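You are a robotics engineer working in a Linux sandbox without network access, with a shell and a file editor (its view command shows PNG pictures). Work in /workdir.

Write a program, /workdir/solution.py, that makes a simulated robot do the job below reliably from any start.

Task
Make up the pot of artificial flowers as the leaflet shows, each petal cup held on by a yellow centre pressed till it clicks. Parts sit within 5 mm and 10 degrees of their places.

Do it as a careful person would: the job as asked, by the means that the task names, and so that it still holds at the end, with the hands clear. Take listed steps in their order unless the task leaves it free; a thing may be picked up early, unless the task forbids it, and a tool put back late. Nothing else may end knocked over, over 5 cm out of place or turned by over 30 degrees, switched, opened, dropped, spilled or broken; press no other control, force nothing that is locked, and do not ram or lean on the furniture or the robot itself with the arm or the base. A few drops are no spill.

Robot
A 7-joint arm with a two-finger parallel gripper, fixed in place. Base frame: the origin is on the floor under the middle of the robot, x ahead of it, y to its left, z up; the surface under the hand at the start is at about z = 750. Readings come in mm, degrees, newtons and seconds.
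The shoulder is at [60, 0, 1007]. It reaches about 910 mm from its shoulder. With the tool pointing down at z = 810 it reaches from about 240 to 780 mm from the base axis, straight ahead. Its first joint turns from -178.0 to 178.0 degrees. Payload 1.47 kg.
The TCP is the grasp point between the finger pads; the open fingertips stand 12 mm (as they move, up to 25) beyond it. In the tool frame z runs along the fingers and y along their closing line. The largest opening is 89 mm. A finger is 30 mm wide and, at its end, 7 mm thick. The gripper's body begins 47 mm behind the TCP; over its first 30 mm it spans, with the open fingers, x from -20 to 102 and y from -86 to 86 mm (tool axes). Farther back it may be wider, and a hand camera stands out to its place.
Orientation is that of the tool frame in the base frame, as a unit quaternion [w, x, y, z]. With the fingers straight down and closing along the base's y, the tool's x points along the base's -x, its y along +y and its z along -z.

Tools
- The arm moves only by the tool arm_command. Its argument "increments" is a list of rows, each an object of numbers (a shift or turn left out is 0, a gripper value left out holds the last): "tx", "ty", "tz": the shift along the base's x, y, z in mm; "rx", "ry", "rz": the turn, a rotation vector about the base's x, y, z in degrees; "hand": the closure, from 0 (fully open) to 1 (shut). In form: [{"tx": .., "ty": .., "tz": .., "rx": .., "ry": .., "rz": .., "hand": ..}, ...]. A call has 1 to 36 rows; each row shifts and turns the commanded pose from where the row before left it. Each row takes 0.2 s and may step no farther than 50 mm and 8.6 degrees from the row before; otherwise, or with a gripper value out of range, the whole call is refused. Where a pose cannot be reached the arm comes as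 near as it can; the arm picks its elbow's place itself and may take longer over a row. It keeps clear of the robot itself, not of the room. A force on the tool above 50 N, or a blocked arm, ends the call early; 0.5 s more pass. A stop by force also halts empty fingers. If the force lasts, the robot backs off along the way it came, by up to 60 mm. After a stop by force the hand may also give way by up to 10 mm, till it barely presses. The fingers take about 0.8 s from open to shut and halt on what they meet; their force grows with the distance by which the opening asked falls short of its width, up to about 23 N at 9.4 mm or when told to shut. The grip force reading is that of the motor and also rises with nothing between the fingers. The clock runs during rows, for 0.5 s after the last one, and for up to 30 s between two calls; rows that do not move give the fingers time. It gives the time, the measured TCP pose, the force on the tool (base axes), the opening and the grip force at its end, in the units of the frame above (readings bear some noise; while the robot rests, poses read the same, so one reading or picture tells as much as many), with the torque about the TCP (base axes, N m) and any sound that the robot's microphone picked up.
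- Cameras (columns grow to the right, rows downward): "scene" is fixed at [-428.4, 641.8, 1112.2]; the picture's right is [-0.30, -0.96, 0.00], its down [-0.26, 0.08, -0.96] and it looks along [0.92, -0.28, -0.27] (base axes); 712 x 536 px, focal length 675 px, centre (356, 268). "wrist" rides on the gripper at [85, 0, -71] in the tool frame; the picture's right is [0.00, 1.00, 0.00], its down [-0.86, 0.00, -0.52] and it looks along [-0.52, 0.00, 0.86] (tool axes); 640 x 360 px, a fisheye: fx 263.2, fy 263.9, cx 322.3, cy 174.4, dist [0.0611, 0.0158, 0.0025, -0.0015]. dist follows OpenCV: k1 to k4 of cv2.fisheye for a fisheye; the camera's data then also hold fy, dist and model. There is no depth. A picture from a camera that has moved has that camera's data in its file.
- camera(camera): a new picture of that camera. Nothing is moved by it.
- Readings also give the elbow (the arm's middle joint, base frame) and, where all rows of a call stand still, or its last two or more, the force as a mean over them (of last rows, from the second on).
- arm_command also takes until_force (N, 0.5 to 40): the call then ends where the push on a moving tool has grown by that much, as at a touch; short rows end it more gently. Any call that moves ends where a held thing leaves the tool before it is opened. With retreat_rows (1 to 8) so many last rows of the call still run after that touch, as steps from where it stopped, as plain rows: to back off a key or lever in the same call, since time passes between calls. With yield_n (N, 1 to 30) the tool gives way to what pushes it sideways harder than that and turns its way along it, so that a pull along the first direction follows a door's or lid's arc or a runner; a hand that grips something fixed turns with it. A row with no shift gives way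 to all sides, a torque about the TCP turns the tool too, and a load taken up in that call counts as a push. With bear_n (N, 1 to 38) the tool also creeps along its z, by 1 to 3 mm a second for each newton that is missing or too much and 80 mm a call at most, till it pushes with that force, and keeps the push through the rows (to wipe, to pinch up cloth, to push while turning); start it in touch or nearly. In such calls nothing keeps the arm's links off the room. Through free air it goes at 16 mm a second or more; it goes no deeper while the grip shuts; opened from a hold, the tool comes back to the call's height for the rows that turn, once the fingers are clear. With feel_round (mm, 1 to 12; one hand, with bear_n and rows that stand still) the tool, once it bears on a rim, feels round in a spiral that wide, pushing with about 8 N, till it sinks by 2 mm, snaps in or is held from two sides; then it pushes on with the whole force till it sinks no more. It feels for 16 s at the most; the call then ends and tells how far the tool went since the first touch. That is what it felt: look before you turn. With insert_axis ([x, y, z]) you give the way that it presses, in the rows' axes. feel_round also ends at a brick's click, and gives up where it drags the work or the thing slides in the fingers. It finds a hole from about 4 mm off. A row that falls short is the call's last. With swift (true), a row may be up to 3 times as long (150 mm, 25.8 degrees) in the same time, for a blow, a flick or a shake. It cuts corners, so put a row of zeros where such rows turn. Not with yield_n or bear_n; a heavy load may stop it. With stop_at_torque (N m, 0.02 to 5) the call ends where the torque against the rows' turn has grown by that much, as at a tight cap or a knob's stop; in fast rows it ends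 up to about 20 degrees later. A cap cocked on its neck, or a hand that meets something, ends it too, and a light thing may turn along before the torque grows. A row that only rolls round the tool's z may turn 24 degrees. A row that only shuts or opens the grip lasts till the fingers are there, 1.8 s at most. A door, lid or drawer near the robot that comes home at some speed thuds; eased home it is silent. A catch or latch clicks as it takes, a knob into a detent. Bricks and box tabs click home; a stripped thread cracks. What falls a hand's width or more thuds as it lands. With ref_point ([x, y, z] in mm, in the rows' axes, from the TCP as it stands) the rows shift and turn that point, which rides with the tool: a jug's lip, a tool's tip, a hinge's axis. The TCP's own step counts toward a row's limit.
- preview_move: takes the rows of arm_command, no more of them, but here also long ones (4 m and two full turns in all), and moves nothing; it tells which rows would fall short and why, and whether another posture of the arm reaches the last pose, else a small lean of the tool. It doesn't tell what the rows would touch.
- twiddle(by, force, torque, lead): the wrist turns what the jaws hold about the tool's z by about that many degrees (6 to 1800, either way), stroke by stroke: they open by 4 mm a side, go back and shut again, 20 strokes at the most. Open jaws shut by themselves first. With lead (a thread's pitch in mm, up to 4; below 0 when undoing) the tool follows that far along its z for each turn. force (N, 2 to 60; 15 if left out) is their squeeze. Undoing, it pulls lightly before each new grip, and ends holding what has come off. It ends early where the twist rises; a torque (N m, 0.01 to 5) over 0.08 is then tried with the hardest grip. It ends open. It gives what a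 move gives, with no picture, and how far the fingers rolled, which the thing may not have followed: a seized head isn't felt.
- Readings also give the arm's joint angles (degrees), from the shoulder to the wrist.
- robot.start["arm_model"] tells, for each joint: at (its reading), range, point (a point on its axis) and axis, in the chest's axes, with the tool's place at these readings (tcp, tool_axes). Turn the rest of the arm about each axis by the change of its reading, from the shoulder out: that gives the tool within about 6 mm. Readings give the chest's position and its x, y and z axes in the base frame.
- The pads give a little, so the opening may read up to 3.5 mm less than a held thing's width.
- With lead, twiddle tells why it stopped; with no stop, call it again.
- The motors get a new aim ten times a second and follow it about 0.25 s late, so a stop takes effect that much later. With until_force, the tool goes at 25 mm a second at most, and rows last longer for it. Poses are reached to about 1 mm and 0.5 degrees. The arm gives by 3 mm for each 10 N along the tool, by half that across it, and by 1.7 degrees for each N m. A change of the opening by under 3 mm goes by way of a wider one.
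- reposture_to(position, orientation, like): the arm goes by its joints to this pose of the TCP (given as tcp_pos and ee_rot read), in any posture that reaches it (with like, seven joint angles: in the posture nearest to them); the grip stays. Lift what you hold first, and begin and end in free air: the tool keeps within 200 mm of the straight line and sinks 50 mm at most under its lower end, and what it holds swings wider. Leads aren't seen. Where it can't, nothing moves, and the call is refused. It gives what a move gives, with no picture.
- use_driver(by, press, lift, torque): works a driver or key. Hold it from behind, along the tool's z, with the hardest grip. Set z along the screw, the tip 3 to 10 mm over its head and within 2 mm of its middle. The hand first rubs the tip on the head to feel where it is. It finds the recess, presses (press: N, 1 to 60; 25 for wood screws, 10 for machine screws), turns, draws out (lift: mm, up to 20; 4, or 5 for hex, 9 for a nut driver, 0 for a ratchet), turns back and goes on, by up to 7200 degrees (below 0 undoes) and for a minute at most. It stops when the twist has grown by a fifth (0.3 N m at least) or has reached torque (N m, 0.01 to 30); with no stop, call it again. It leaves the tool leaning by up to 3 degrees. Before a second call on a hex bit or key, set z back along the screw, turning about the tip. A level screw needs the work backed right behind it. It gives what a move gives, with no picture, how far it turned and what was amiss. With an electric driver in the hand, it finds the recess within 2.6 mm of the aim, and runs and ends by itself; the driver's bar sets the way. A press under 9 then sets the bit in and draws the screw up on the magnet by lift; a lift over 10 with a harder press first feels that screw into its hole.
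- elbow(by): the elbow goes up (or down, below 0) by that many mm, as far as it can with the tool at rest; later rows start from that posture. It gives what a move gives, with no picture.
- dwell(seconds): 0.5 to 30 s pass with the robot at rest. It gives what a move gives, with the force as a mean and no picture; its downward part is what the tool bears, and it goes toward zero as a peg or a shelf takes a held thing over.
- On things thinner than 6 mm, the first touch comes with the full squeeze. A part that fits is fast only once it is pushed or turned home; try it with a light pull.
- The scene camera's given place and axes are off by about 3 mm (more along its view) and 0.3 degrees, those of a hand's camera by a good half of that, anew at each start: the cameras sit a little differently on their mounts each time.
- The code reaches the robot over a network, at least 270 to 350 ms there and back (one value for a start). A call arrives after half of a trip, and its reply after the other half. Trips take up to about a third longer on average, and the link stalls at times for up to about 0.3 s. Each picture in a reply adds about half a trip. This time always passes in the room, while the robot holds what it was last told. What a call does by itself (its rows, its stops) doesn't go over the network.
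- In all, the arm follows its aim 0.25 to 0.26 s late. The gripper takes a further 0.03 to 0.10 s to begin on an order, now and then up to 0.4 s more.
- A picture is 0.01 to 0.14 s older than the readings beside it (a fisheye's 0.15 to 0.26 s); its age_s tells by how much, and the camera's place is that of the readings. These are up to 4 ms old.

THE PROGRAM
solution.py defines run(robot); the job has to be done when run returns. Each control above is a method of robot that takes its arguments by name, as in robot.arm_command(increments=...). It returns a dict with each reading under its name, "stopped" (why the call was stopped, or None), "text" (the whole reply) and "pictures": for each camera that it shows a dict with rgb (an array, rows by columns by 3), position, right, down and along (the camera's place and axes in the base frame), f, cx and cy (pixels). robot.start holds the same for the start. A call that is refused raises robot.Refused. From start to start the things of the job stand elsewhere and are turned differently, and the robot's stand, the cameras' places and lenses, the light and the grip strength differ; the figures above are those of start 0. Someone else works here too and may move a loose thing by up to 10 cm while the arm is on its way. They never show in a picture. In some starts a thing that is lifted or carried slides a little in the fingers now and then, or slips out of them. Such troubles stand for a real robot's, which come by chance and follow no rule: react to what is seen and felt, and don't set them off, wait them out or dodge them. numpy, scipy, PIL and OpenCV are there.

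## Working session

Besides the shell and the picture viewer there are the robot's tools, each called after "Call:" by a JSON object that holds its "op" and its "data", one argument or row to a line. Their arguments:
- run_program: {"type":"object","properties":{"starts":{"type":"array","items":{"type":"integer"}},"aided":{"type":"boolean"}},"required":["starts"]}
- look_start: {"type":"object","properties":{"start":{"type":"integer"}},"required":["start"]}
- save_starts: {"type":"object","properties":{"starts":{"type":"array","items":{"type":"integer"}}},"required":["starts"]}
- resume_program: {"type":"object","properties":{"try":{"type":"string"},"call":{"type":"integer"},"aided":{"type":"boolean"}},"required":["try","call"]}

Start 0 reads:
clock: 0.0
tcp_pos: [387.3, 283.0, 1101.0]
ee_rot: [0.0, 0.0, 1.0, 0.0]
wrist_force: [-0.3, 0.0, -0.3]
moment: [-0.03, 0.01, 0.03]
width: 88.7
grasp_force: 0.1
joint angles: [40.6, -8.6, 0.2, 104.3, 0.0, 84.3, -139.2]
elbow: [67.1, 3.2, 1306.0]
chest position: [-0.0, -0.1, 1006.9]
chest axes: [[1.0, 0.0004, 0.0], [-0.0004, 1.0, 0.0], [0.0, 0.0, 1.0]]
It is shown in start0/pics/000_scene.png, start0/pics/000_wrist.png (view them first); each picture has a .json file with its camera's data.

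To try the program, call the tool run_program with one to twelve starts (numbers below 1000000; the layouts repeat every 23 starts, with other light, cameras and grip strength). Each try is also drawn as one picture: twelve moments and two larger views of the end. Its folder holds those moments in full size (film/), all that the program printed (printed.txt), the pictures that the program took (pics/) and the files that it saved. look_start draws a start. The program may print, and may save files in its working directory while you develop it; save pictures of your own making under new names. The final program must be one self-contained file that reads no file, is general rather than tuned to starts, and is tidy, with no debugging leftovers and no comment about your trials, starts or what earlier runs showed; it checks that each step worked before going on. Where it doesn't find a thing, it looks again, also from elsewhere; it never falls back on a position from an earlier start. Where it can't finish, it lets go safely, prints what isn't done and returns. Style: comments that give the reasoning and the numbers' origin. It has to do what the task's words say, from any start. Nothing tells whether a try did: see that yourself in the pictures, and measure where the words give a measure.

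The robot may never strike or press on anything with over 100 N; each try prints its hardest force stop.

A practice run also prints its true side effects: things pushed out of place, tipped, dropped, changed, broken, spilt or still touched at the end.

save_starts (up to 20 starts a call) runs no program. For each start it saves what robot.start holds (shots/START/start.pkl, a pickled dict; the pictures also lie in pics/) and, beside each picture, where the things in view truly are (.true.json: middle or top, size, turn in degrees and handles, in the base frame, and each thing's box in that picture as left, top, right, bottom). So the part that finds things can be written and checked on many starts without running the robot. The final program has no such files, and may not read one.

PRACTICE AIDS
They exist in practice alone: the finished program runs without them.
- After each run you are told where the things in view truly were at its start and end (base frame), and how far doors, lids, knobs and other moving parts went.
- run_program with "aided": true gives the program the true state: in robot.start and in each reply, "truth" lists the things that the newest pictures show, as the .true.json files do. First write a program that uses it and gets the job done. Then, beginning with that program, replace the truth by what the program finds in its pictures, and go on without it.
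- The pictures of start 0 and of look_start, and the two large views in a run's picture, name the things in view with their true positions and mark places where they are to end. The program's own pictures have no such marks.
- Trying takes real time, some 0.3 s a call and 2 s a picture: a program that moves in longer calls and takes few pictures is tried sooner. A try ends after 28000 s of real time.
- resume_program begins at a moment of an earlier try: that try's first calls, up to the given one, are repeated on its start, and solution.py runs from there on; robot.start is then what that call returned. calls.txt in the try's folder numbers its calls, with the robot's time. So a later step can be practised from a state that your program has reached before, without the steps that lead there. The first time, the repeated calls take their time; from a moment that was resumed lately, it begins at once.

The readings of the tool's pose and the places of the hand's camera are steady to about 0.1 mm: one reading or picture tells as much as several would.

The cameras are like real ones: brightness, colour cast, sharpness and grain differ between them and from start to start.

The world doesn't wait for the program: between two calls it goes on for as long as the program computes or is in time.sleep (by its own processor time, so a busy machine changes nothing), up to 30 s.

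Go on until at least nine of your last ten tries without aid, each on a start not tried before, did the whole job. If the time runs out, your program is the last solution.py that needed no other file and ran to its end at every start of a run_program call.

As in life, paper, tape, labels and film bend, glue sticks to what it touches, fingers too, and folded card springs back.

```bash
cd /workdir; ls -laR . | head -50; cat start0/pics/*.json; nproc; free -g; python3 -c "import cv2, scipy, numpy; print(cv2.__version__, scipy.__version__, numpy.__version__)"
```

```text
.:
total 16
drwxr-xr-x  4 agent agent 4096 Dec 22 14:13 .
drwxr-xr-x 22 root  root  4096 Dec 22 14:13 ..
drwxr-xr-x  2 agent agent 4096 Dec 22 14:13 pics
drwxr-xr-x  3 agent agent 4096 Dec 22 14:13 start0

./pics:
total 8
drwxr-xr-x 2 agent agent 4096 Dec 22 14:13 .
drwxr-xr-x 4 agent agent 4096 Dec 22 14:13 ..

./start0:
total 12
drwxr-xr-x 3 agent agent 4096 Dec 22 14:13 .
drwxr-xr-x 4 agent agent 4096 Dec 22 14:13 ..
drwxr-xr-x 2 agent agent 4096 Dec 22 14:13 pics

./start0/pics:
total 864
drwxr-xr-x 2 agent agent   4096 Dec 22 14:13 .
drwxr-xr-x 3 agent agent   4096 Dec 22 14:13 ..
-rw-r--r-- 1 agent agent    196 Jan  1  1970 000_scene.json
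-rw-r--r-- 1 agent agent 526193 Jan  1  1970 000_scene.png
-rw-r--r-- 1 agent agent    270 Jan  1  1970 000_wrist.json
-rw-r--r-- 1 agent agent 336103 Jan  1  1970 000_wrist.png
{"position": [-428.4, 641.8, 1112.2], "right": [-0.2957, -0.9553, 0.0], "down": [-0.2575, 0.0797, -0.963], "along": [0.9199, -0.2848, -0.2696], "f": 675.2, "cx": 356.0, "cy": 268.0, "age_s": 0.05}{"position": [301.3, 283.3, 1172.8], "right": [-0.0018, 1.0, -0.0007], "down": [0.8561, 0.0019, 0.5168], "along": [0.5168, 0.0003, -0.8561], "f": 263.2, "cx": 322.3, "cy": 174.4, "fy": 263.9, "dist": [0.0611, 0.0158, 0.0025, -0.0015], "model": "fisheye", "age_s": 0.199}2
               total        used        free      shared  buff/cache   available
Mem:               3           0           3           0           0           3
Swap:              0           0           0
4.12.0 1.16.1 2.3.5
```

View /workdir/start0/pics/000_scene.png

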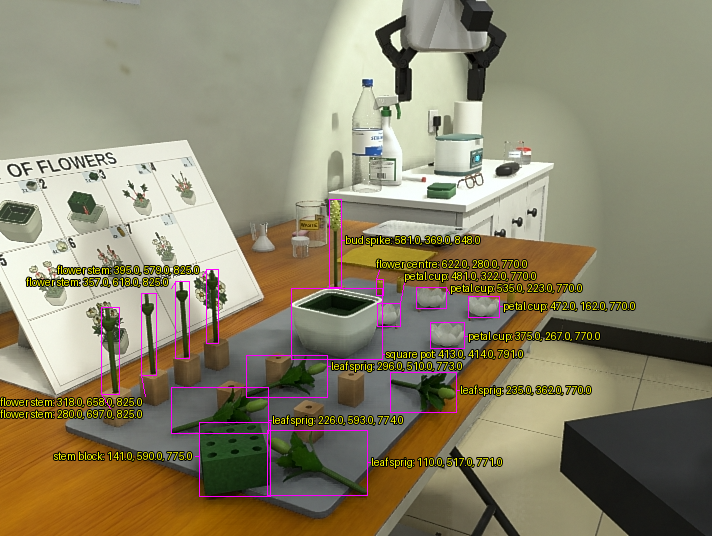

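View /workdir/start0/pics/000_wrist.png

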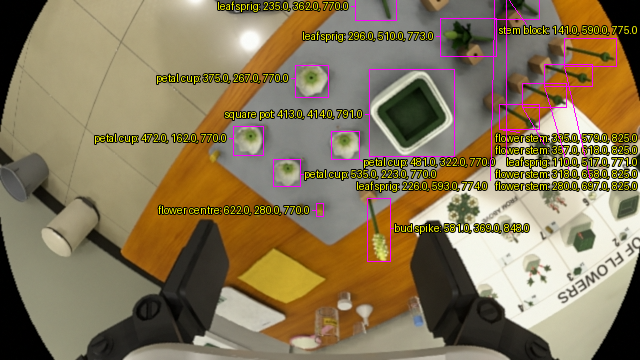

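Call:
{"op": "save_starts", "data": {
  "starts": [0,1,2,3,4,5,6,7,8,9,10,11]
}}

```text
shots/0: start.pkl, pics/000_scene.true.json, pics/000_wrist.true.json
shots/1: start.pkl, pics/000_scene.true.json, pics/000_wrist.true.json
shots/2: start.pkl, pics/000_scene.true.json, pics/000_wrist.true.json
shots/3: start.pkl, pics/000_scene.true.json, pics/000_wrist.true.json
shots/4: start.pkl, pics/000_scene.true.json, pics/000_wrist.true.json
shots/5: start.pkl, pics/000_scene.true.json, pics/000_wrist.true.json
shots/6: start.pkl, pics/000_scene.true.json, pics/000_wrist.true.json
shots/7: start.pkl, pics/000_scene.true.json, pics/000_wrist.true.json
shots/8: start.pkl, pics/000_scene.true.json, pics/000_wrist.true.json
shots/9: start.pkl, pics/000_scene.true.json, pics/000_wrist.true.json
shots/10: start.pkl, pics/000_scene.true.json, pics/000_wrist.true.json
shots/11: start.pkl, pics/000_scene.true.json, pics/000_wrist.true.json
```

```bash
cd /workdir; ls -R shots/0; cat shots/0/pics/*.true.json; python3 -c "
import pickle
d=pickle.load(open('shots/0/start.pkl','rb'))
for k,v in d.items():
    if k!='pictures': print(k,':',v)
for k,v in d['pictures'].items(): print(k,{a:(b if a!='rgb' else b.shape) for a,b in v.items()})
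"
```

```text
shots/0:
pics
start.pkl

shots/0/pics:
000_scene.json
000_scene.png
000_scene.true.json
000_wrist.json
000_wrist.png
000_wrist.true.json
{"time_s": 0.0, "things": [{"name": "square pot", "centre": [413.0, 414.0, 791.0], "size": [98.0, 98.0, 66.0], "yaw": -50.0, "tilt": 0, "foot_top_z": [758.0, 824.0], "box": [291, 288, 382, 359]}, {"name": "stem block", "centre": [141.0, 590.0, 775.0], "size": [58.0, 58.0, 34.0], "yaw": -91.0, "tilt": 0, "foot_top_z": [758.0, 792.0], "box": [199, 422, 270, 496]}, {"name": "flower stem", "centre": [395.0, 579.0, 825.0], "size": [14.0, 14.0, 126.0], "yaw": -45.0, "tilt": 0, "foot_top_z": [762.0, 887.0], "box": [206, 269, 218, 343]}, {"name": "petal cup", "centre": [481.0, 322.0, 770.0], "size": [49.0, 49.0, 24.0], "yaw": 14.0, "tilt": 0, "foot_top_z": [758.0, 782.0], "box": [377, 303, 400, 326]}, {"name": "flower stem", "centre": [357.0, 618.0, 825.0], "size": [14.0, 14.0, 126.0], "yaw": -45.0, "tilt": 0, "foot_top_z": [762.0, 887.0], "box": [175, 281, 189, 358]}, {"name": "petal cup", "centre": [535.0, 223.0, 770.0], "size": [49.0, 49.0, 24.0], "yaw": 122.0, "tilt": 0, "foot_top_z": [758.0, 782.0], "box": [416, 287, 446, 308]}, {"name": "flower stem", "centre": [318.0, 658.0, 825.0], "size": [14.0, 14.0, 126.0], "yaw": -45.0, "tilt": 0, "foot_top_z": [762.0, 887.0], "box": [141, 293, 156, 375]}, {"name": "petal cup", "centre": [375.0, 267.0, 770.0], "size": [49.0, 49.0, 24.0], "yaw": 100.0, "tilt": 0, "foot_top_z": [758.0, 782.0], "box": [430, 322, 464, 348]}, {"name": "flower stem", "centre": [280.0, 697.0, 825.0], "size": [14.0, 14.0, 126.0], "yaw": -45.0, "tilt": 0, "foot_top_z": [762.0, 887.0], "box": [101, 307, 119, 394]}, {"name": "petal cup", "centre": [472.0, 162.0, 770.0], "size": [49.0, 49.0, 24.0], "yaw": -99.0,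 "tilt": 0, "foot_top_z": [758.0, 782.0], "box": [468, 296, 499, 317]}, {"name": "leaf sprig", "centre": [296.0, 510.0, 773.0], "size": [55.0, 55.0, 105.0], "yaw": 169.0, "tilt": 76, "foot_top_z": [722.0, 823.0], "box": [246, 355, 327, 397]}, {"name": "leaf sprig", "centre": [110.0, 517.0, 771.0], "size": [55.0, 55.0, 105.0], "yaw": -25.0, "tilt": 73, "foot_top_z": [719.0, 824.0], "box": [267, 430, 367, 495]}, {"name": "leaf sprig", "centre": [235.0, 362.0, 770.0], "size": [55.0, 55.0, 105.0], "yaw": -82.0, "tilt": 79, "foot_top_z": [722.0, 818.0], "box": [390, 372, 456, 412]}, {"name": "leaf sprig", "centre": [226.0, 593.0, 774.0], "size": [55.0, 55.0, 105.0], "yaw": 7.0, "tilt": 75, "foot_top_z": [722.0, 825.0], "box": [171, 387, 268, 433]}, {"name": "bud spike", "centre": [581.0, 369.0, 848.0], "size": [15.0, 15.0, 172.0], "yaw": -45.0, "tilt": 0, "foot_top_z": [762.0, 934.0], "box": [329, 199, 341, 287]}, {"name": "flower centre", "centre": [622.0, 280.0, 770.0], "size": [12.0, 12.0, 25.0], "yaw": -121.0, "tilt": 0, "foot_top_z": [758.0, 783.0], "box": [376, 279, 383, 295]}]}{"time_s": 0.0, "things": [{"name": "square pot", "centre": [413.0, 414.0, 791.0], "size": [98.0, 98.0, 66.0], "yaw": -50.0, "tilt": 0, "foot_top_z": [758.0, 824.0], "box": [369, 69, 454, 156]}, {"name": "stem block", "centre": [141.0, 590.0, 775.0], "size": [58.0, 58.0, 34.0], "yaw": -91.0, "tilt": 0, "foot_top_z": [758.0, 792.0], "box": [485, -88, 568, -14]}, {"name": "flower stem", "centre": [395.0, 579.0, 825.0], "size": [14.0, 14.0, 126.0], "yaw": -45.0, "tilt": 0, "foot_top_z": [762.0, 887.0], "box": [499, 104, 539, 129]}, {"name": "petal cup", "centre": [481.0, 322.0, 770.0], "size": [49.0, 49.0, 24.0], "yaw": 14.0, "tilt": 0, "foot_top_z": [758.0, 782.0], "box": [331, 131, 359, 159]}, {"name":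 "flower stem", "centre": [357.0, 618.0, 825.0], "size": [14.0, 14.0, 126.0], "yaw": -45.0, "tilt": 0, "foot_top_z": [762.0, 887.0], "box": [522, 83, 566, 107]}, {"name": "petal cup", "centre": [535.0, 223.0, 770.0], "size": [49.0, 49.0, 24.0], "yaw": 122.0, "tilt": 0, "foot_top_z": [758.0, 782.0], "box": [273, 159, 300, 186]}, {"name": "flower stem", "centre": [318.0, 658.0, 825.0], "size": [14.0, 14.0, 126.0], "yaw": -45.0, "tilt": 0, "foot_top_z": [762.0, 887.0], "box": [544, 64, 592, 86]}, {"name": "petal cup", "centre": [375.0, 267.0, 770.0], "size": [49.0, 49.0, 24.0], "yaw": 100.0, "tilt": 0, "foot_top_z": [758.0, 782.0], "box": [295, 65, 328, 97]}, {"name": "flower stem", "centre": [280.0, 697.0, 825.0], "size": [14.0, 14.0, 126.0], "yaw": -45.0, "tilt": 0, "foot_top_z": [762.0, 887.0], "box": [564, 38, 616, 66]}, {"name": "petal cup", "centre": [472.0, 162.0, 770.0], "size": [49.0, 49.0, 24.0], "yaw": -99.0, "tilt": 0, "foot_top_z": [758.0, 782.0], "box": [233, 126, 263, 155]}, {"name": "leaf sprig", "centre": [296.0, 510.0, 773.0], "size": [55.0, 55.0, 105.0], "yaw": 169.0, "tilt": 76, "foot_top_z": [722.0, 823.0], "box": [440, 18, 496, 56]}, {"name": "leaf sprig", "centre": [110.0, 517.0, 771.0], "size": [55.0, 55.0, 105.0], "yaw": -25.0, "tilt": 73, "foot_top_z": [719.0, 824.0], "box": [457, -107, 524, -48]}, {"name": "leaf sprig", "centre": [235.0, 362.0, 770.0], "size": [55.0, 55.0, 105.0], "yaw": -82.0, "tilt": 79, "foot_top_z": [722.0, 818.0], "box": [355, -53, 396, 20]}, {"name": "leaf sprig", "centre": [226.0, 593.0, 774.0], "size": [55.0, 55.0, 105.0], "yaw": 7.0, "tilt": 75, "foot_top_z": [722.0, 825.0], "box": [494, -24, 539, 19]}, {"name": "bud spike", "centre": [581.0, 369.0, 848.0], "size": [15.0, 15.0, 172.0], "yaw": -45.0, "tilt": 0, "foot_top_z":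 [762.0, 934.0], "box": [367, 198, 390, 261]}, {"name": "flower centre", "centre": [622.0, 280.0, 770.0], "size": [12.0, 12.0, 25.0], "yaw": -121.0, "tilt": 0, "foot_top_z": [758.0, 783.0], "box": [316, 203, 323, 216]}]}stopped : None
text : clock: 0.0
tcp_pos: [387.3, 283.0, 1101.0]
ee_rot: [0.0, 0.0, 1.0, 0.0]
wrist_force: [-0.3, 0.0, -0.3]
moment: [-0.03, 0.01, 0.03]
width: 88.7
grasp_force: 0.1
joint angles: [40.6, -8.6, 0.2, 104.3, 0.0, 84.3, -139.2]
elbow: [67.1, 3.2, 1306.0]
chest position: [-0.0, -0.1, 1006.9]
chest axes: [[1.0, 0.0004, 0.0], [-0.0004, 1.0, 0.0], [0.0, 0.0, 1.0]]
clock : 0.0
tcp_pos : [387.3, 283.0, 1101.0]
ee_rot : [0.0, 0.0, 1.0, 0.0]
wrist_force : [-0.3, 0.0, -0.3]
moment : [-0.03, 0.01, 0.03]
width : 88.7
grasp_force : 0.1
joint angles : [40.6, -8.6, 0.2, 104.3, 0.0, 84.3, -139.2]
elbow : [67.1, 3.2, 1306.0]
chest position : [-0.0, -0.1, 1006.9]
chest axes : [[1.0, 0.0004, 0.0], [-0.0004, 1.0, 0.0], [0.0, 0.0, 1.0]]
arm_model : {'at': [40.57, -8.59, 0.22, 104.25, 0.03, 84.33, -139.24], 'range': [[-175.0, 175.0], [-116.0, 118.0], [-175.0, 175.0], [-3.0, 181.0], [-175.0, 175.0], [-95.0, 178.0], [-175.0, 175.0]], 'point': [[60.0, 0.0, 0.0], [60.0, 0.0, 0.0], [26.8, -28.5, 289.7], [66.1, 5.4, 297.6], [329.9, 233.1, 340.9], [329.9, 233.1, 340.9], [387.4, 282.8, 243.9]], 'axis': [[0.0, 0.0, 1.0], [-0.6504, 0.7596, 0.0], [-0.1135, -0.0972, 0.9888], [-0.6532, 0.7572, -0.0006], [0.7535, 0.65, -0.0987], [-0.6532, 0.7572, 0.0], [0.0001, 0.0, -1.0]], 'slides': [False, False, False, False, False, False, False], 'tcp': [387.4, 282.8, 94.1], 'tool_axes': [[-1.0, -0.0004, -0.0001], [-0.0004, 1.0, 0.0], [0.0001, 0.0, -1.0]]}
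scene {'position': array([-428.4,  641.8, 1112.2]), 'right': array([-0.2957, -0.9553,  0.    ]), 'down': array([-0.2575,  0.0797, -0.963 ]), 'along': array([ 0.9199, -0.2848, -0.2696]), 'f': 675.2, 'cx': 356.0, 'cy': 268.0, 'age_s': 0.05, 'rgb': (536, 712, 3)}
wrist {'position': array([ 301.3,  283.3, 1172.8]), 'right': array([-1.8e-03,  1.0e+00, -7.0e-04]), 'down': array([0.8561, 0.0019, 0.5168]), 'along': array([ 5.168e-01,  3.000e-04, -8.561e-01]), 'f': 263.2, 'cx': 322.3, 'cy': 174.4, 'fy': 263.9, 'dist': array([ 0.0611,  0.0158,  0.0025, -0.0015]), 'model': 'fisheye', 'age_s': 0.199, 'rgb': (360, 640, 3)}
```

```bash
cd /workdir; mkdir -p v; python3 -c "
import cv2,numpy as np
ims=[cv2.imread(f'shots/{i}/pics/000_scene.png') for i in range(12)]
print([i.shape for i in ims])
ims=[cv2.resize(i,(712,536)) for i in ims]
cv2.imwrite('v/a.png',np.vstack([np.hstack(ims[0:2]),np.hstack(ims[2:4]),np.hstack(ims[4:6])]))
cv2.imwrite('v/a2.png',np.vstack([np.hstack(ims[6:8]),np.hstack(ims[8:10]),np.hstack(ims[10:12])]))
ims=[cv2.imread(f'shots/{i}/pics/000_wrist.png') for i in range(12)]
cv2.imwrite('v/b.png',np.vstack([np.hstack(ims[k:k+3]) for k in range(0,12,3)]))
"
```

```text
[(536, 712, 3), (536, 712, 3), (536, 712, 3), (536, 712, 3), (536, 712, 3), (536, 712, 3), (536, 712, 3), (536, 712, 3), (536, 712, 3), (536, 712, 3), (536, 712, 3), (536, 712, 3)]
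```

View /workdir/v/a.png

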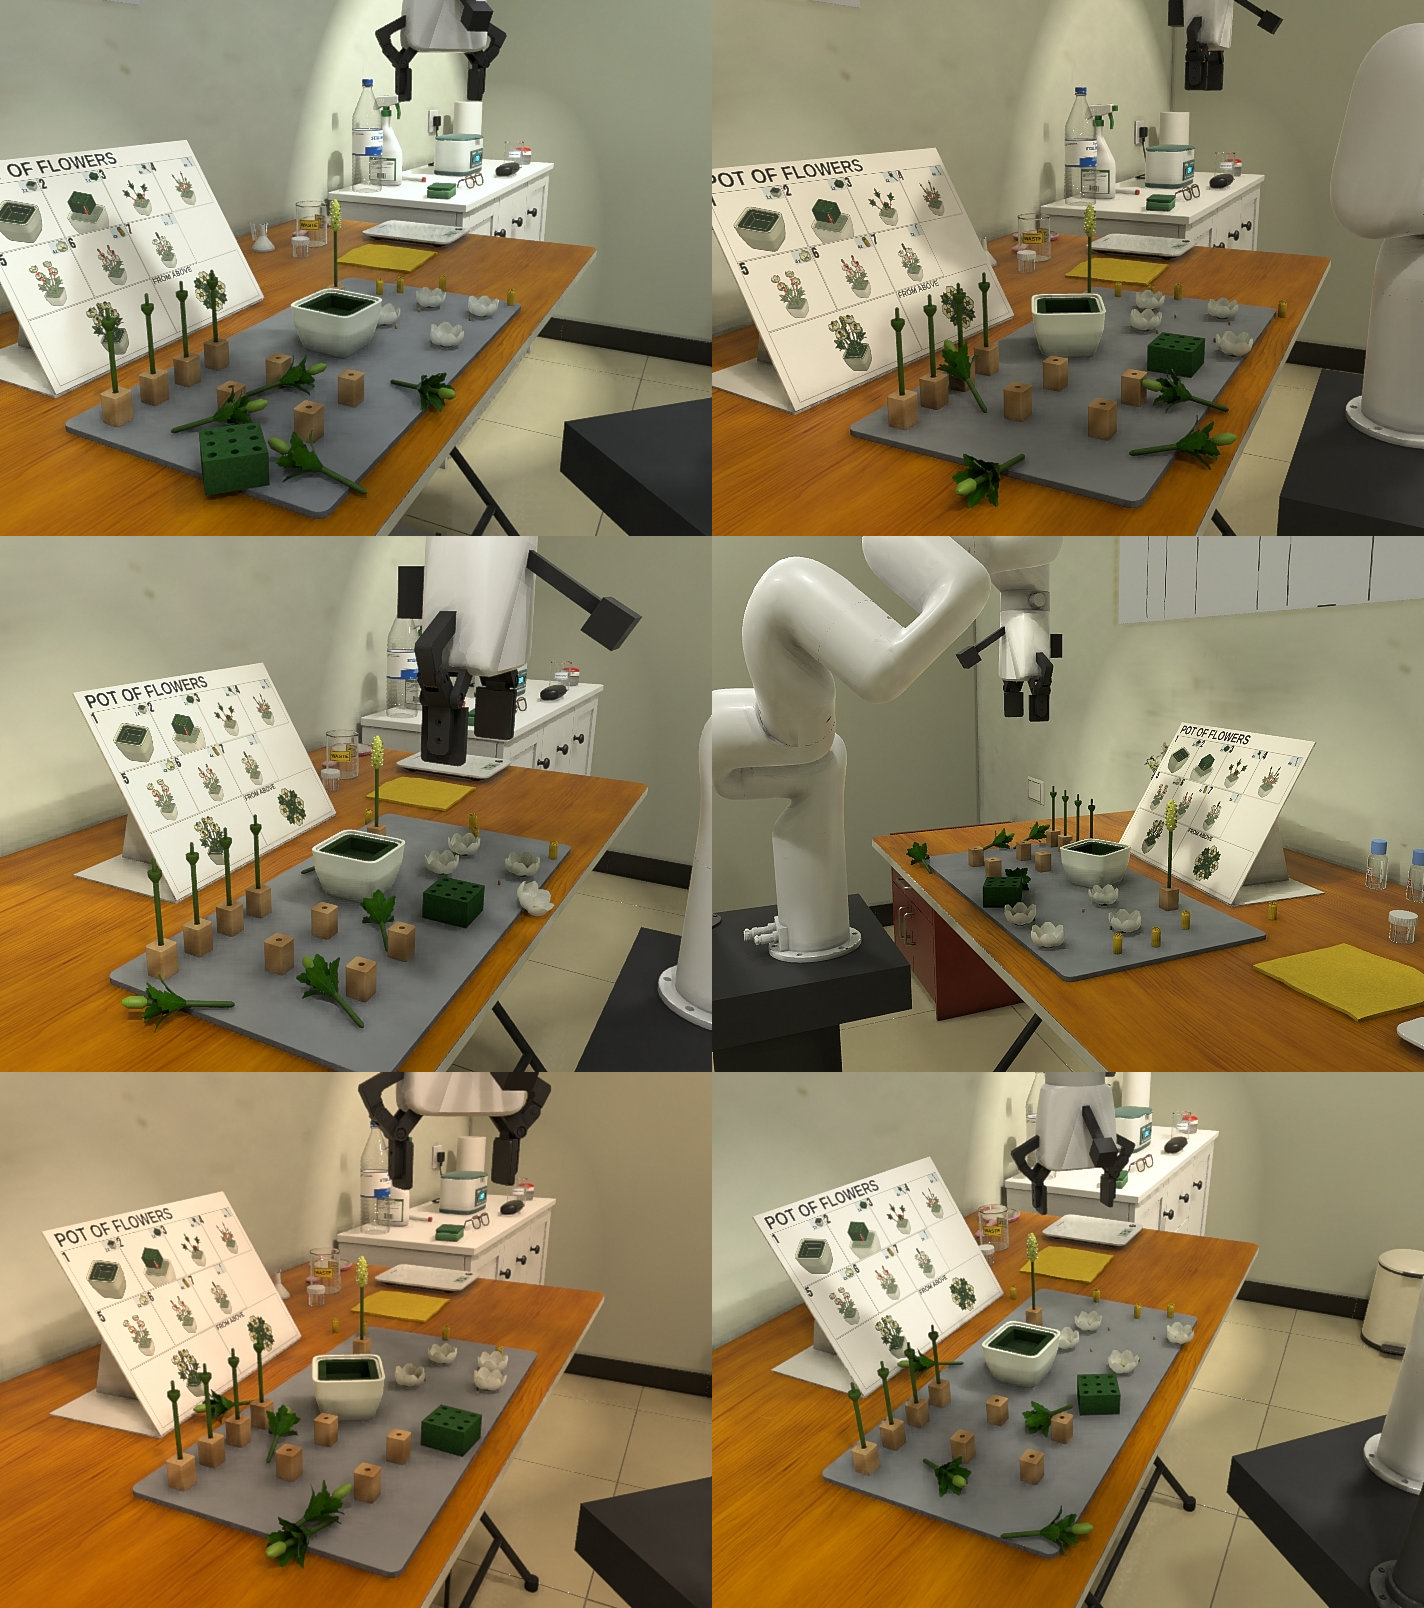

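View /workdir/v/b.png

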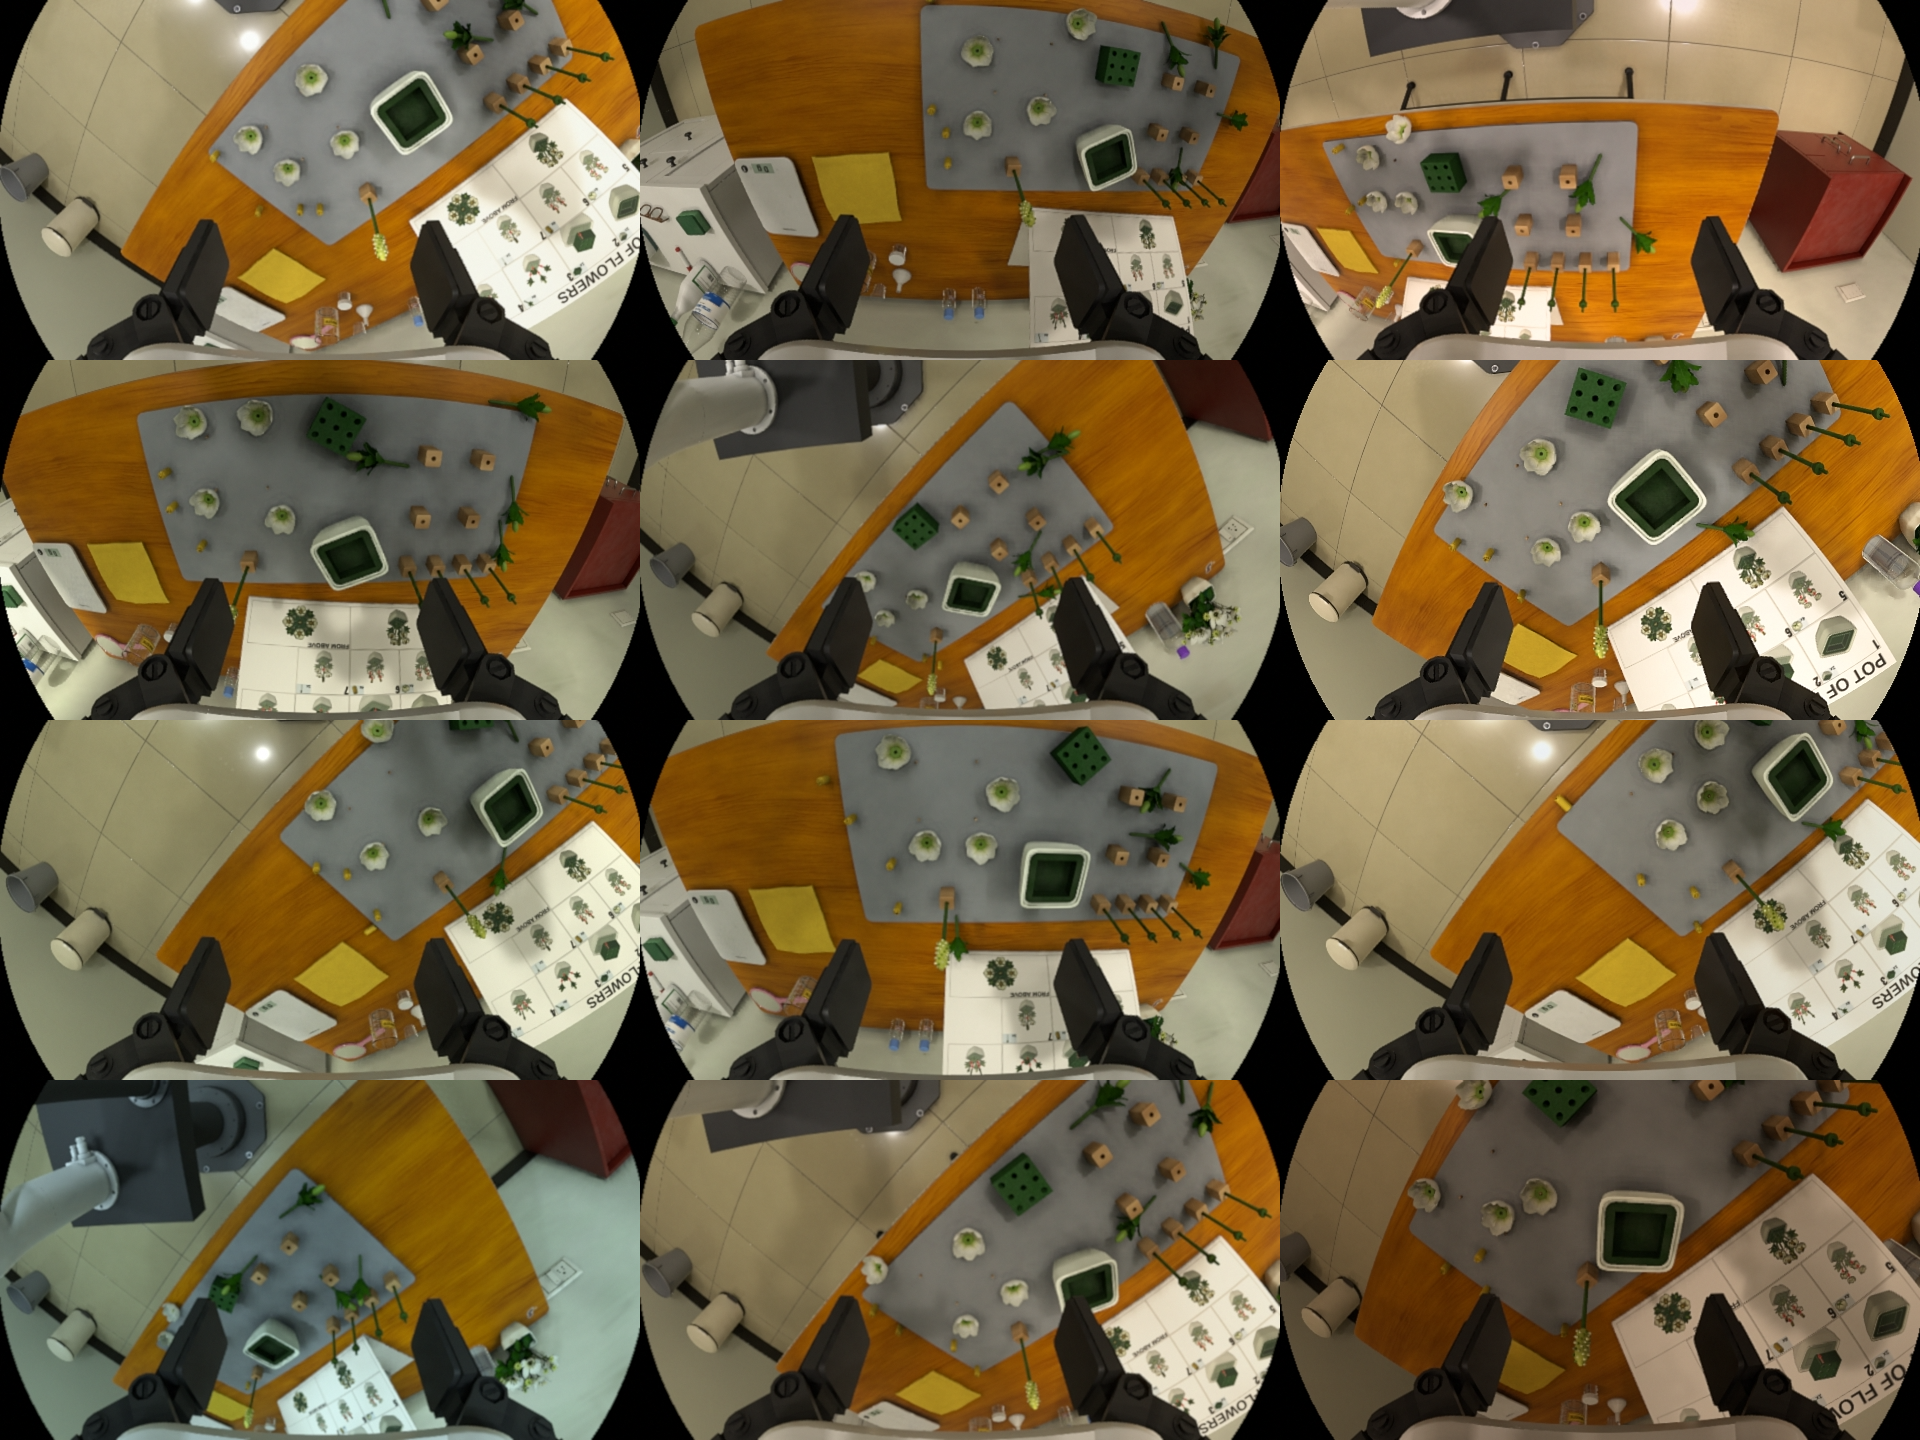

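Call:
{"op": "save_starts", "data": {
  "starts": [12,13,14,15,16,17,18,19,20,21,22]
}}

```text
shots/12: start.pkl, pics/000_scene.true.json, pics/000_wrist.true.json
shots/13: start.pkl, pics/000_scene.true.json, pics/000_wrist.true.json
shots/14: start.pkl, pics/000_scene.true.json, pics/000_wrist.true.json
shots/15: start.pkl, pics/000_scene.true.json, pics/000_wrist.true.json
shots/16: start.pkl, pics/000_scene.true.json, pics/000_wrist.true.json
shots/17: start.pkl, pics/000_scene.true.json, pics/000_wrist.true.json
shots/18: start.pkl, pics/000_scene.true.json, pics/000_wrist.true.json
shots/19: start.pkl, pics/000_scene.true.json, pics/000_wrist.true.json
shots/20: start.pkl, pics/000_scene.true.json, pics/000_wrist.true.json
shots/21: start.pkl, pics/000_scene.true.json, pics/000_wrist.true.json
shots/22: start.pkl, pics/000_scene.true.json, pics/000_wrist.true.json
```

```bash
cd /workdir; cat > tools_truth.py <<'E'
import json,pickle,numpy as np
def truth(i):
    T=[]
    for c in ('scene','wrist'):
        for t in json.load(open(f'shots/{i}/pics/000_{c}.true.json'))['things']:
            if not any(u['name']==t['name'] and u['centre']==t['centre'] for u in T): T.append(t)
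    return T
if __name__=='__main__':
  for i in range(23):
    T=truth(i); d=pickle.load(open(f'shots/{i}/start.pkl','rb'))
    print(i,'tcp',d['tcp_pos'],d['ee_rot'],'cam',d['pictures']['scene']['position'], 'J7',d['joint angles'] if 'joint angles' in d else d['arm_model']['at'][6])
    for n in ['square pot','stem block','bud spike','flower stem','leaf sprig','petal cup','flower centre']:
        print('   ',n[:9],' '.join('(%d,%d,%d y%d t%d)'%(*t['centre'],t['yaw'],t['tilt']) for t in T if t['name']==n))
E
sleep 20; python3 tools_truth.py | head -100
```

```text
0 tcp [387.3, 283.0, 1101.0] [0.0, 0.0, 1.0, 0.0] cam [-428.4  641.8 1112.2] J7 [40.6, -8.6, 0.2, 104.3, 0.0, 84.3, -139.2]
    square po (413,414,791 y-50 t0)
    stem bloc (141,590,775 y-91 t0)
    bud spike (581,369,848 y-45 t0)
    flower st (395,579,825 y-45 t0) (357,618,825 y-45 t0) (318,658,825 y-45 t0) (280,697,825 y-45 t0)
    leaf spri (296,510,773 y169 t76) (110,517,771 y-25 t73) (235,362,770 y-82 t79) (226,593,774 y7 t75)
    petal cup (481,322,770 y14 t0) (535,223,770 y122 t0) (375,267,770 y100 t0) (472,162,770 y-99 t0)
    flower ce (622,280,770 y-121 t0)
1 tcp [374.2, -272.4, 1116.1] [0.0, 0.0, 1.0, 0.0] cam [  85.3  836.9 1099.5] J7 [-35.3, -11.5, -4.9, 104.6, -1.0, 86.8, 140.0]
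    square po (485,-19,791 y118 t0)
    stem bloc (331,-17,775 y-91 t0)
    bud spike (522,-181,848 y-91 t0)
    flower st (543,98,825 y-91 t0) (544,153,825 y-91 t0) (545,208,825 y-91 t0) (546,263,825 y-91 t0)
    leaf spri (286,97,770 y135 t70) (518,185,789 y59 t55) (398,327,768 y-12 t82) (258,206,768 y110 t82)
    petal cup (416,-143,770 y-146 t0) (444,-247,770 y57 t0) (272,-92,770 y126 t0) (325,-249,770 y42 t0)
    flower ce (518,-298,770 y-111 t0)
2 tcp [251.1, 255.1, 1045.7] [0.0, 0.0, 1.0, 0.0] cam [  55.3  747.5 1151.6] J7 [52.9, -31.5, 0.2, 132.9, 0.1, 78.6, -126.9]
    square po (502,-9,791 y-89 t0)
    stem bloc (367,-11,775 y-89 t0)
    bud spike (564,-168,848 y-89 t0)
    flower st (575,112,825 y-89 t0) (574,167,825 y-89 t0) (573,222,825 y-89 t0) (572,277,825 y-89 t0)
    leaf spri (420,78,773 y52 t76) (568,-55,773 y-26 t76) (506,322,768 y140 t81) (389,234,773 y53 t76)
    petal cup (433,-125,770 y-89 t0) (435,-210,770 y-89 t0) (289,-82,766 y14 t37) (333,-178,770 y153 t0)
    flower ce (639,-274,762 y-8 t0)
3 tcp [391.8, 0.5, 1067.1] [0.0, 0.0, 1.0, 0.0] cam [  -65.6 -1057.1  1146.1] J7 [81.9, -59.1, -47.5, 123.6, -40.2, 101.4, -136.9]
    square po (541,41,791 y-65 t0)
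    stem bloc (355,17,775 y-118 t0)
    bud spike (580,-129,848 y-89 t0)
    flower st (592,151,825 y-89 t0) (591,206,825 y-89 t0) (591,261,825 y-89 t0) (590,316,825 y-89 t0)
    leaf spri (465,335,772 y90 t76) (301,300,767 y-167 t73) (403,81,773 y-25 t76) (550,338,777 y110 t70)
    petal cup (497,-66,770 y-82 t0) (465,-186,770 y-107 t0) (340,-91,770 y-113 t0) (340,-188,770 y-55 t0)
    flower ce (709,-224,762 y131 t0)
4 tcp [167.1, 391.0, 1112.4] [0.0, 0.0, 1.0, 0.0] cam [-366.5  652.9 1170.9] J7 [74.1, -13.5, 0.5, 107.2, 0.1, 86.3, -105.4]
    square po (441,406,791 y75 t0)
    stem bloc (313,307,775 y40 t0)
    bud spike (626,324,848 y-44 t0)
    flower st (434,528,825 y-44 t0) (394,566,825 y-46 t0) (354,604,825 y-44 t0) (315,642,825 y-44 t0)
    leaf spri (189,524,774 y23 t67) (489,565,768 y-170 t82) (375,519,773 y-130 t76) (167,534,768 y-139 t81)
    petal cup (496,289,770 y-140 t0) (566,202,770 y-44 t0) (445,181,770 y-6 t2) (507,141,770 y-44 t0)
    flower ce (792,322,762 y77 t0)
5 tcp [401.4, 352.0, 1044.6] [0.0, 0.0, 1.0, 0.0] cam [-400.7  676.2 1292.6] J7 [44.4, 2.1, 1.5, 101.7, -0.1, 76.2, -134.1]
    square po (441,422,791 y-45 t0)
    stem bloc (323,344,775 y162 t0)
    bud spike (597,351,848 y-45 t0)
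    flower st (410,560,825 y-45 t0) (372,599,825 y-45 t0) (333,639,825 y-45 t0) (294,678,825 y-45 t0)
    leaf spri (95,507,771 y-12 t77) (512,555,768 y-12 t82) (275,439,792 y114 t128) (235,592,773 y-57 t76)
    petal cup (503,326,770 y-30 t0) (549,263,770 y70 t0) (396,269,770 y132 t0) (448,135,770 y-138 t0)
    flower ce (742,346,762 y-68 t0)
6 tcp [426.2, 94.7, 1110.6] [0.0, 0.0, 1.0, 0.0] cam [ 403.6 -484.5 1170.3] J7 [87.2, -36.9, -49.9, 110.6, -27.5, 94.6, -138.7]
    square po (402,388,791 y-45 t0)
    stem bloc (264,312,775 y-166 t0)
    bud spike (558,318,848 y-45 t0)
    flower st (370,526,825 y-45 t0) (331,565,825 y-45 t0) (293,604,825 y-45 t0) (254,643,825 y-45 t0)
    leaf spri (535,446,768 y101 t82) (77,436,770 y-140 t70) (264,382,773 y-55 t75) (162,601,770 y-67 t79)
    petal cup (446,272,770 y97 t1) (510,181,770 y162 t0) (309,174,764 y49 t24) (426,91,770 y158 t0)
    flower ce (682,194,756 y-135 t90)
7 tcp [419.9, -28.1, 1078.9] [0.0, 0.0, 1.0, 0.0] cam [ 118.3  930.5 1081.7] J7 [-78.3, -44.4, 49.3, 118.6, 32.1, 93.3, 143.5]
    square po (508,107,791 y-90 t0)
    stem bloc (336,138,775 y46 t0)
    bud spike (568,-53,848 y-90 t0)
    flower st (584,227,825 y-90 t0) (584,282,825 y-90 t0) (584,337,825 y-90 t0) (584,392,825 y-90 t0)
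    leaf spri (666,-36,768 y102 t82) (520,445,768 y148 t82) (447,307,773 y-8 t76) (369,279,776 y-165 t72)
    petal cup (478,1,770 y-2 t0) (475,-83,770 y158 t0) (396,30,770 y-108 t0) (337,-120,770 y-47 t0)
    flower ce (593,-142,770 y75 t0)
8 tcp [384.4, 157.0, 1084.9] [0.0, 0.0, 1.0, 0.0] cam [-511.5  516.  1248.2] J7 [73.6, -30.0, -35.9, 119.3, -17.1, 85.9, -137.2]
    square po (313,433,791 y139 t0)
    stem bloc (212,369,775 y-16 t0)
    bud spike (485,383,848 y-43 t0)
    flower st (292,586,825 y-43 t0) (252,624,825 y-43 t0) (213,662,825 y-43 t0) (173,700,825 y-43 t0)
    leaf spri (91,567,773 y75 t76) (393,563,768 y170 t82) (197,578,773 y139 t76) (28,522,773 y-165 t76)
    petal cup (363,320,770 y-43 t0) (425,261,770 y-43 t0) (269,306,770 y110 t0) (322,231,770 y133 t0)
    flower ce (607,342,770 y-151 t0)
9 tcp [56.8, 464.8, 1111.3] [0.0, 0.0, 1.0, 0.0] cam [ 492.9 -502.  1254.1] J7 [88.5, -2.0, 1.9, 95.5, 0.1, 86.5, -89.7]
    square po (436,354,791 y-43 t0)
    stem bloc (314,261,775 y153 t0)
    bud spike (594,289,848 y-43 t0)
    flower st (399,491,825 y-43 t0) (358,528,825 y-43 t0) (318,566,825 y-43 t0) (278,603,825 y-43 t0)
    leaf spri (306,497,773 y151 t76) (275,540,775 y84 t73) (260,307,780 y179 t67) (119,430,773 y-127 t76)
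    petal cup (473,200,770 y59 t0) (535,167,770 y-43 t0) (383,105,764 y-141 t19) (478,56,770 y-165 t0)
    flower ce (675,246,770 y-160 t0)
10 tcp [227.6, 313.4, 1045.4] [0.0, 0.0, 1.0, 0.0] cam [-484.7  770.4 1267.3] J7 [58.6, -24.1, 2.7, 127.4, 1.1, 76.7, -119.3]
    square po (386,508,791 y112 t0)
    stem bloc (238,391,775 y-139 t0)
    bud spike (522,424,848 y-45 t0)
    flower st (335,632,825 y-45 t0) (296,671,825 y-45 t0) (257,710,825 y-45 t0) (218,749,825 y-45 t0)
    leaf spri (282,589,773 y-147 t76) (55,610,773 y-43 t76) (122,489,773 y-116 t76) (95,679,770 y-132 t70)
    petal cup (422,401,770 y135 t0) (503,321,770 y170 t0) (330,322,770 y-171 t0) (383,170,764 y-143 t27)
    flower ce (655,347,770 y-61 t0)
11 tcp [412.3, 339.5, 1023.5] [0.0, 0.0, 1.0, 0.0] cam [-481.2  551.2 1300.7] J7 [42.3, 2.1, 1.7, 105.2, -0.1, 72.8, -136.0]
    square po (469,383,791 y87 t0)
    stem bloc (307,293,775 y-45 t0)
    bud spike (558,317,848 y-45 t0)
    flower st (371,526,825 y-45 t0) (332,565,825 y-45 t0) (293,604,825 y-45 t0) (254,643,825 y-45 t0)
    leaf spri (249,451,773 y-138 t76) (267,509,773 y-3 t76) (219,321,773 y44 t76) (120,588,765 y170 t76)
    petal cup (434,257,770 y-45 t0) (461,197,770 y-134 t0) (296,186,764 y-163 t18) (421,88,770 y131 t0)
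    flower ce (682,272,770 y150 t0)
12 tcp [-22.3, 376.9, 1023.1] [0.0, 0.0, 1.0, 0.0] cam [ 641.5 -416.  1272.9] J7 [101.8, -18.0, 0.4, 125.9, 0.1, 72.0, -77.9]
    square po (434,408,791 y-163 t0)
    stem bloc (248,352,775 y-45 t0)
    bud spike (528,344,848 y-45 t0)
```

```bash
cd /workdir; python3 tools_truth.py | tail -88 | grep -v "flower st"; cat > lib0.py <<'E'
import numpy as np, cv2, pickle
from scipy.spatial.transform import Rotation as Rot
def Rq(q): return Rot.from_quat([q[1],q[2],q[3],q[0]]).as_matrix()
def rv(v): return Rot.from_rotvec(np.radians(v)).as_matrix()
DOWN=np.diag([-1.,1,-1])
class Arm:
    def __init__(s,robot):
        s.r=robot; s.take(robot.start); s.shots=[]
    def take(s,o):
        s.o=o; s.p=np.array(o['tcp_pos'],float); s.R=Rq(o['ee_rot']); return o
    def rows(s,p,R,step=40,turn=8,hand=None):
        d=np.array(p)-s.p; w=np.degrees(Rot.from_matrix(R@s.R.T).as_rotvec())
        n=int(max(1,np.ceil(np.linalg.norm(d)/step),np.ceil(np.linalg.norm(w)/turn)))
        row=dict(zip(('tx','ty','tz','rx','ry','rz'),map(float,np.r_[d,w]/n)))
        if hand is not None: row['hand']=hand
        return [dict(row) for _ in range(n)]
    def go(s,p,R=None,step=40,turn=8,hand=None,**k):
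        R=s.R if R is None else R
        rows=s.rows(p,R,step,turn,hand)
        while rows:
            o=s.take(s.r.arm_command(increments=rows[:36],**k)); rows=rows[36:]
            if o['stopped']: print('STOP',o['stopped']); break
        return o
    def shot(s,cam='wrist'):
        o=s.r.camera(camera=cam); P=dict(o['pictures'][cam]); P['tcp']=s.p.copy(); P['R']=s.R.copy(); P['truth']=o.get('truth'); s.shots.append(P); return P
    def save(s): pickle.dump(s.shots,open('shots.pkl','wb'))
E
cat > solution.py <<'E'
import sys,os
print(os.getcwd(), os.listdir('.'), os.path.exists('/workdir/lib0.py'))
E
cat lib0.py >> solution.py; cat >> solution.py <<'E'
def run(robot):
    a=Arm(robot)
    print(dir(robot))
    o=a.go([560,150,1080],DOWN); print(o['text'], o.keys())
    R=rv([0,-15,0])@DOWN
    for p in ([660,150,1020],[700,50,1000],[700,150,1000],[700,250,1000],[690,50,940],[690,150,940],[690,250,960]):
        o=a.go(p,R); print(p,a.p,o['stopped']); robot.dwell(seconds=0.5); a.shot()
    print(robot.camera(camera='scene')['text'])
    a.save()
E
python3 -c "
import cv2
i=cv2.imread('shots/7/pics/000_scene.png'); cv2.imwrite('v/a.png',i)"
```

```text
12 tcp [-22.3, 376.9, 1023.1] [0.0, 0.0, 1.0, 0.0] cam [ 641.5 -416.  1272.9] J7 [101.8, -18.0, 0.4, 125.9, 0.1, 72.0, -77.9]
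    square po (434,408,791 y-163 t0)
    stem bloc (248,352,775 y-45 t0)
    bud spike (528,344,848 y-45 t0)
    leaf spri (332,443,773 y34 t76) (169,371,773 y13 t76) (80,450,773 y47 t76) (126,538,773 y35 t76)
    petal cup (404,285,770 y-45 t0) (473,187,770 y139 t0) (314,237,770 y156 t0) (362,142,770 y-20 t0)
    flower ce (640,309,770 y138 t0)
13 tcp [426.7, 198.6, 1127.4] [0.0, 0.0, 1.0, 0.0] cam [ 822.7 -129.8 1123.2] J7 [63.8, -12.8, -30.4, 102.0, -6.5, 89.1, -145.8]
    square po (344,492,791 y-44 t0)
    stem bloc (199,404,775 y-89 t0)
    bud spike (501,425,848 y-44 t0)
    leaf spri (206,563,788 y175 t108) (69,682,768 y133 t71) (462,548,768 y125 t82) (172,526,773 y41 t76)
    petal cup (416,391,770 y-47 t0) (458,301,770 y-149 t1) (269,319,770 y-6 t0) (326,260,770 y87 t0)
    flower ce (616,377,770 y56 t0)
14 tcp [373.8, -196.5, 1084.3] [0.0, 0.0, 1.0, 0.0] cam [-288.6 -989.8 1145.1] J7 [-37.5, -21.0, 4.4, 118.5, 1.6, 82.4, 146.4]
    square po (564,-76,791 y-32 t0)
    stem bloc (374,-60,775 y-90 t0)
    bud spike (569,-220,848 y-90 t0)
    leaf spri (407,217,773 y-173 t76) (463,283,768 y-41 t82) (415,6,773 y-6 t76) (340,200,772 y-108 t74)
    petal cup (401,-141,770 y120 t0) (456,-266,770 y-124 t1) (309,-160,770 y149 t0) (290,-258,764 y-138 t17)
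    flower ce (608,-288,770 y-119 t0)
15 tcp [322.4, 363.2, 1046.5] [0.0, 0.0, 1.0, 0.0] cam [ 206.7  837.5 1162.9] J7 [53.0, -6.1, 1.1, 110.6, 0.1, 75.5, -125.9]
    square po (461,-8,791 y-90 t0)
    stem bloc (304,22,775 y-69 t0)
    bud spike (522,-168,848 y-90 t0)
    leaf spri (458,97,773 y90 t76) (407,284,773 y-110 t76) (247,75,770 y-21 t80) (368,316,768 y134 t81)
    petal cup (375,-102,770 y177 t0) (354,-188,770 y139 t0) (270,-59,770 y-17 t0) (269,-196,770 y153 t0)
    flower ce (562,-220,770 y69 t0)
16 tcp [228.2, 458.0, 1033.5] [0.0, 0.0, 1.0, 0.0] cam [ 778.7 -786.5 1128.3] J7 [69.3, 1.7, 0.5, 104.0, 0.0, 74.3, -110.2]
    square po (394,462,791 y150 t0)
    stem bloc (349,334,775 y-52 t0)
    bud spike (588,371,848 y-44 t0)
    leaf spri (168,635,768 y180 t82) (484,502,773 y43 t76) (246,328,768 y-1 t81) (159,525,773 y144 t76)
    petal cup (495,322,770 y176 t0) (527,251,770 y-44 t0) (421,267,770 y136 t0) (394,169,763 y75 t9)
    flower ce (720,219,762 y-148 t0)
17 tcp [198.6, 350.2, 1091.4] [0.0, 0.0, 1.0, 0.0] cam [-313.   890.1 1266.4] J7 [69.3, -19.5, -0.7, 116.2, -0.2, 83.4, -111.4]
    square po (471,393,791 y-95 t0)
    stem bloc (371,324,775 y132 t0)
    bud spike (557,314,848 y-44 t0)
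    leaf spri (53,529,768 y22 t82) (103,590,768 y38 t82) (283,517,778 y142 t69) (152,384,773 y-24 t76)
    petal cup (434,252,770 y-44 t0) (495,193,770 y-44 t0) (337,192,770 y-7 t0) (398,131,770 y146 t0)
    flower ce (635,284,770 y-98 t0)
18 tcp [414.5, 207.1, 1030.3] [0.0, -0.001, 1.0, 0.0] cam [-459.3  846.2 1200.8] J7 [67.8, -16.1, -33.2, 120.2, -9.1, 73.5, -141.8]
    square po (398,462,791 y-46 t0)
    stem bloc (324,365,775 y104 t0)
    bud spike (552,389,848 y-46 t0)
    leaf spri (234,523,773 y-111 t76) (32,539,768 y-118 t82) (212,388,772 y-6 t77) (124,579,773 y12 t76)
    petal cup (461,329,770 y-41 t0) (546,280,770 y-140 t0) (360,240,770 y-8 t0) (442,197,770 y57 t0)
    flower ce (718,307,756 y-138 t90)
19 tcp [165.4, 413.5, 1104.2] [0.0, 0.0, 1.0, 0.0] cam [-567.8  518.  1179.3] J7 [74.9, -9.6, 0.7, 104.8, 0.1, 84.8, -104.4]
    square po (320,460,791 y-46 t0)
    stem bloc (249,369,775 y-36 t0)
    bud spike (475,386,848 y-46 t1)
    leaf spri (139,406,773 y-152 t76) (-11,602,770 y-72 t80) (139,544,773 y24 t76) (41,497,773 y22 t76)
    petal cup (349,328,770 y-46 t0) (422,255,770 y73 t2) (301,280,771 y-15 t4) (321,193,770 y-60 t0)
    flower ce (550,269,770 y6 t0)
20 tcp [203.8, 343.1, 1079.0] [0.0, 0.0, 1.0, 0.0] cam [ 551.9 -366.9 1179.6] J7 [66.4, -20.6, 0.7, 119.2, 0.3, 81.5, -113.0]
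    square po (328,459,791 y-45 t0)
    stem bloc (215,394,775 y56 t0)
    bud spike (483,387,848 y-45 t0)
    leaf spri (488,475,772 y60 t77) (178,655,773 y31 t76) (46,561,773 y-123 t76) (64,601,771 y53 t73)
    petal cup (355,355,770 y-113 t0) (419,268,770 y-45 t0) (284,252,770 y-73 t0) (359,208,770 y-45 t0)
    flower ce (610,390,762 y21 t0)
21 tcp [375.7, 111.0, 1124.3] [0.0, 0.0, 1.0, 0.0] cam [ -69.3 -640.9 1276.7] J7 [68.4, -34.2, -33.0, 115.6, -17.8, 93.9, -141.1]
    square po (585,-33,791 y-53 t0)
    stem bloc (392,-91,775 y-136 t0)
    bud spike (569,-220,848 y-90 t0)
    leaf spri (362,285,768 y-151 t82) (316,15,770 y47 t70) (636,-142,768 y-58 t82) (493,40,792 y-22 t128)
    petal cup (479,-174,770 y147 t0) (439,-260,770 y-90 t0) (377,-187,770 y113 t0) (354,-260,770 y-90 t0)
    flower ce (662,-360,762 y23 t0)
22 tcp [450.8, -103.5, 1048.1] [0.0, 0.0, 1.0, 0.0] cam [-351.6 -853.1 1258.2] J7 [-42.4, -16.1, 24.0, 118.7, 6.7, 76.2, 159.2]
    square po (531,-149,791 y-9 t0)
    stem bloc (423,-107,775 y-180 t0)
    bud spike (568,-240,848 y-91 t0)
    leaf spri (466,-13,773 y-110 t76) (451,60,775 y18 t73) (563,-40,773 y-68 t76) (363,-22,773 y132 t76)
    petal cup (438,-193,770 y-91 t0) (420,-259,770 y-93 t0) (338,-200,770 y64 t3) (336,-277,771 y-90 t5)
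    flower ce (592,-319,770 y-38 t0)
```

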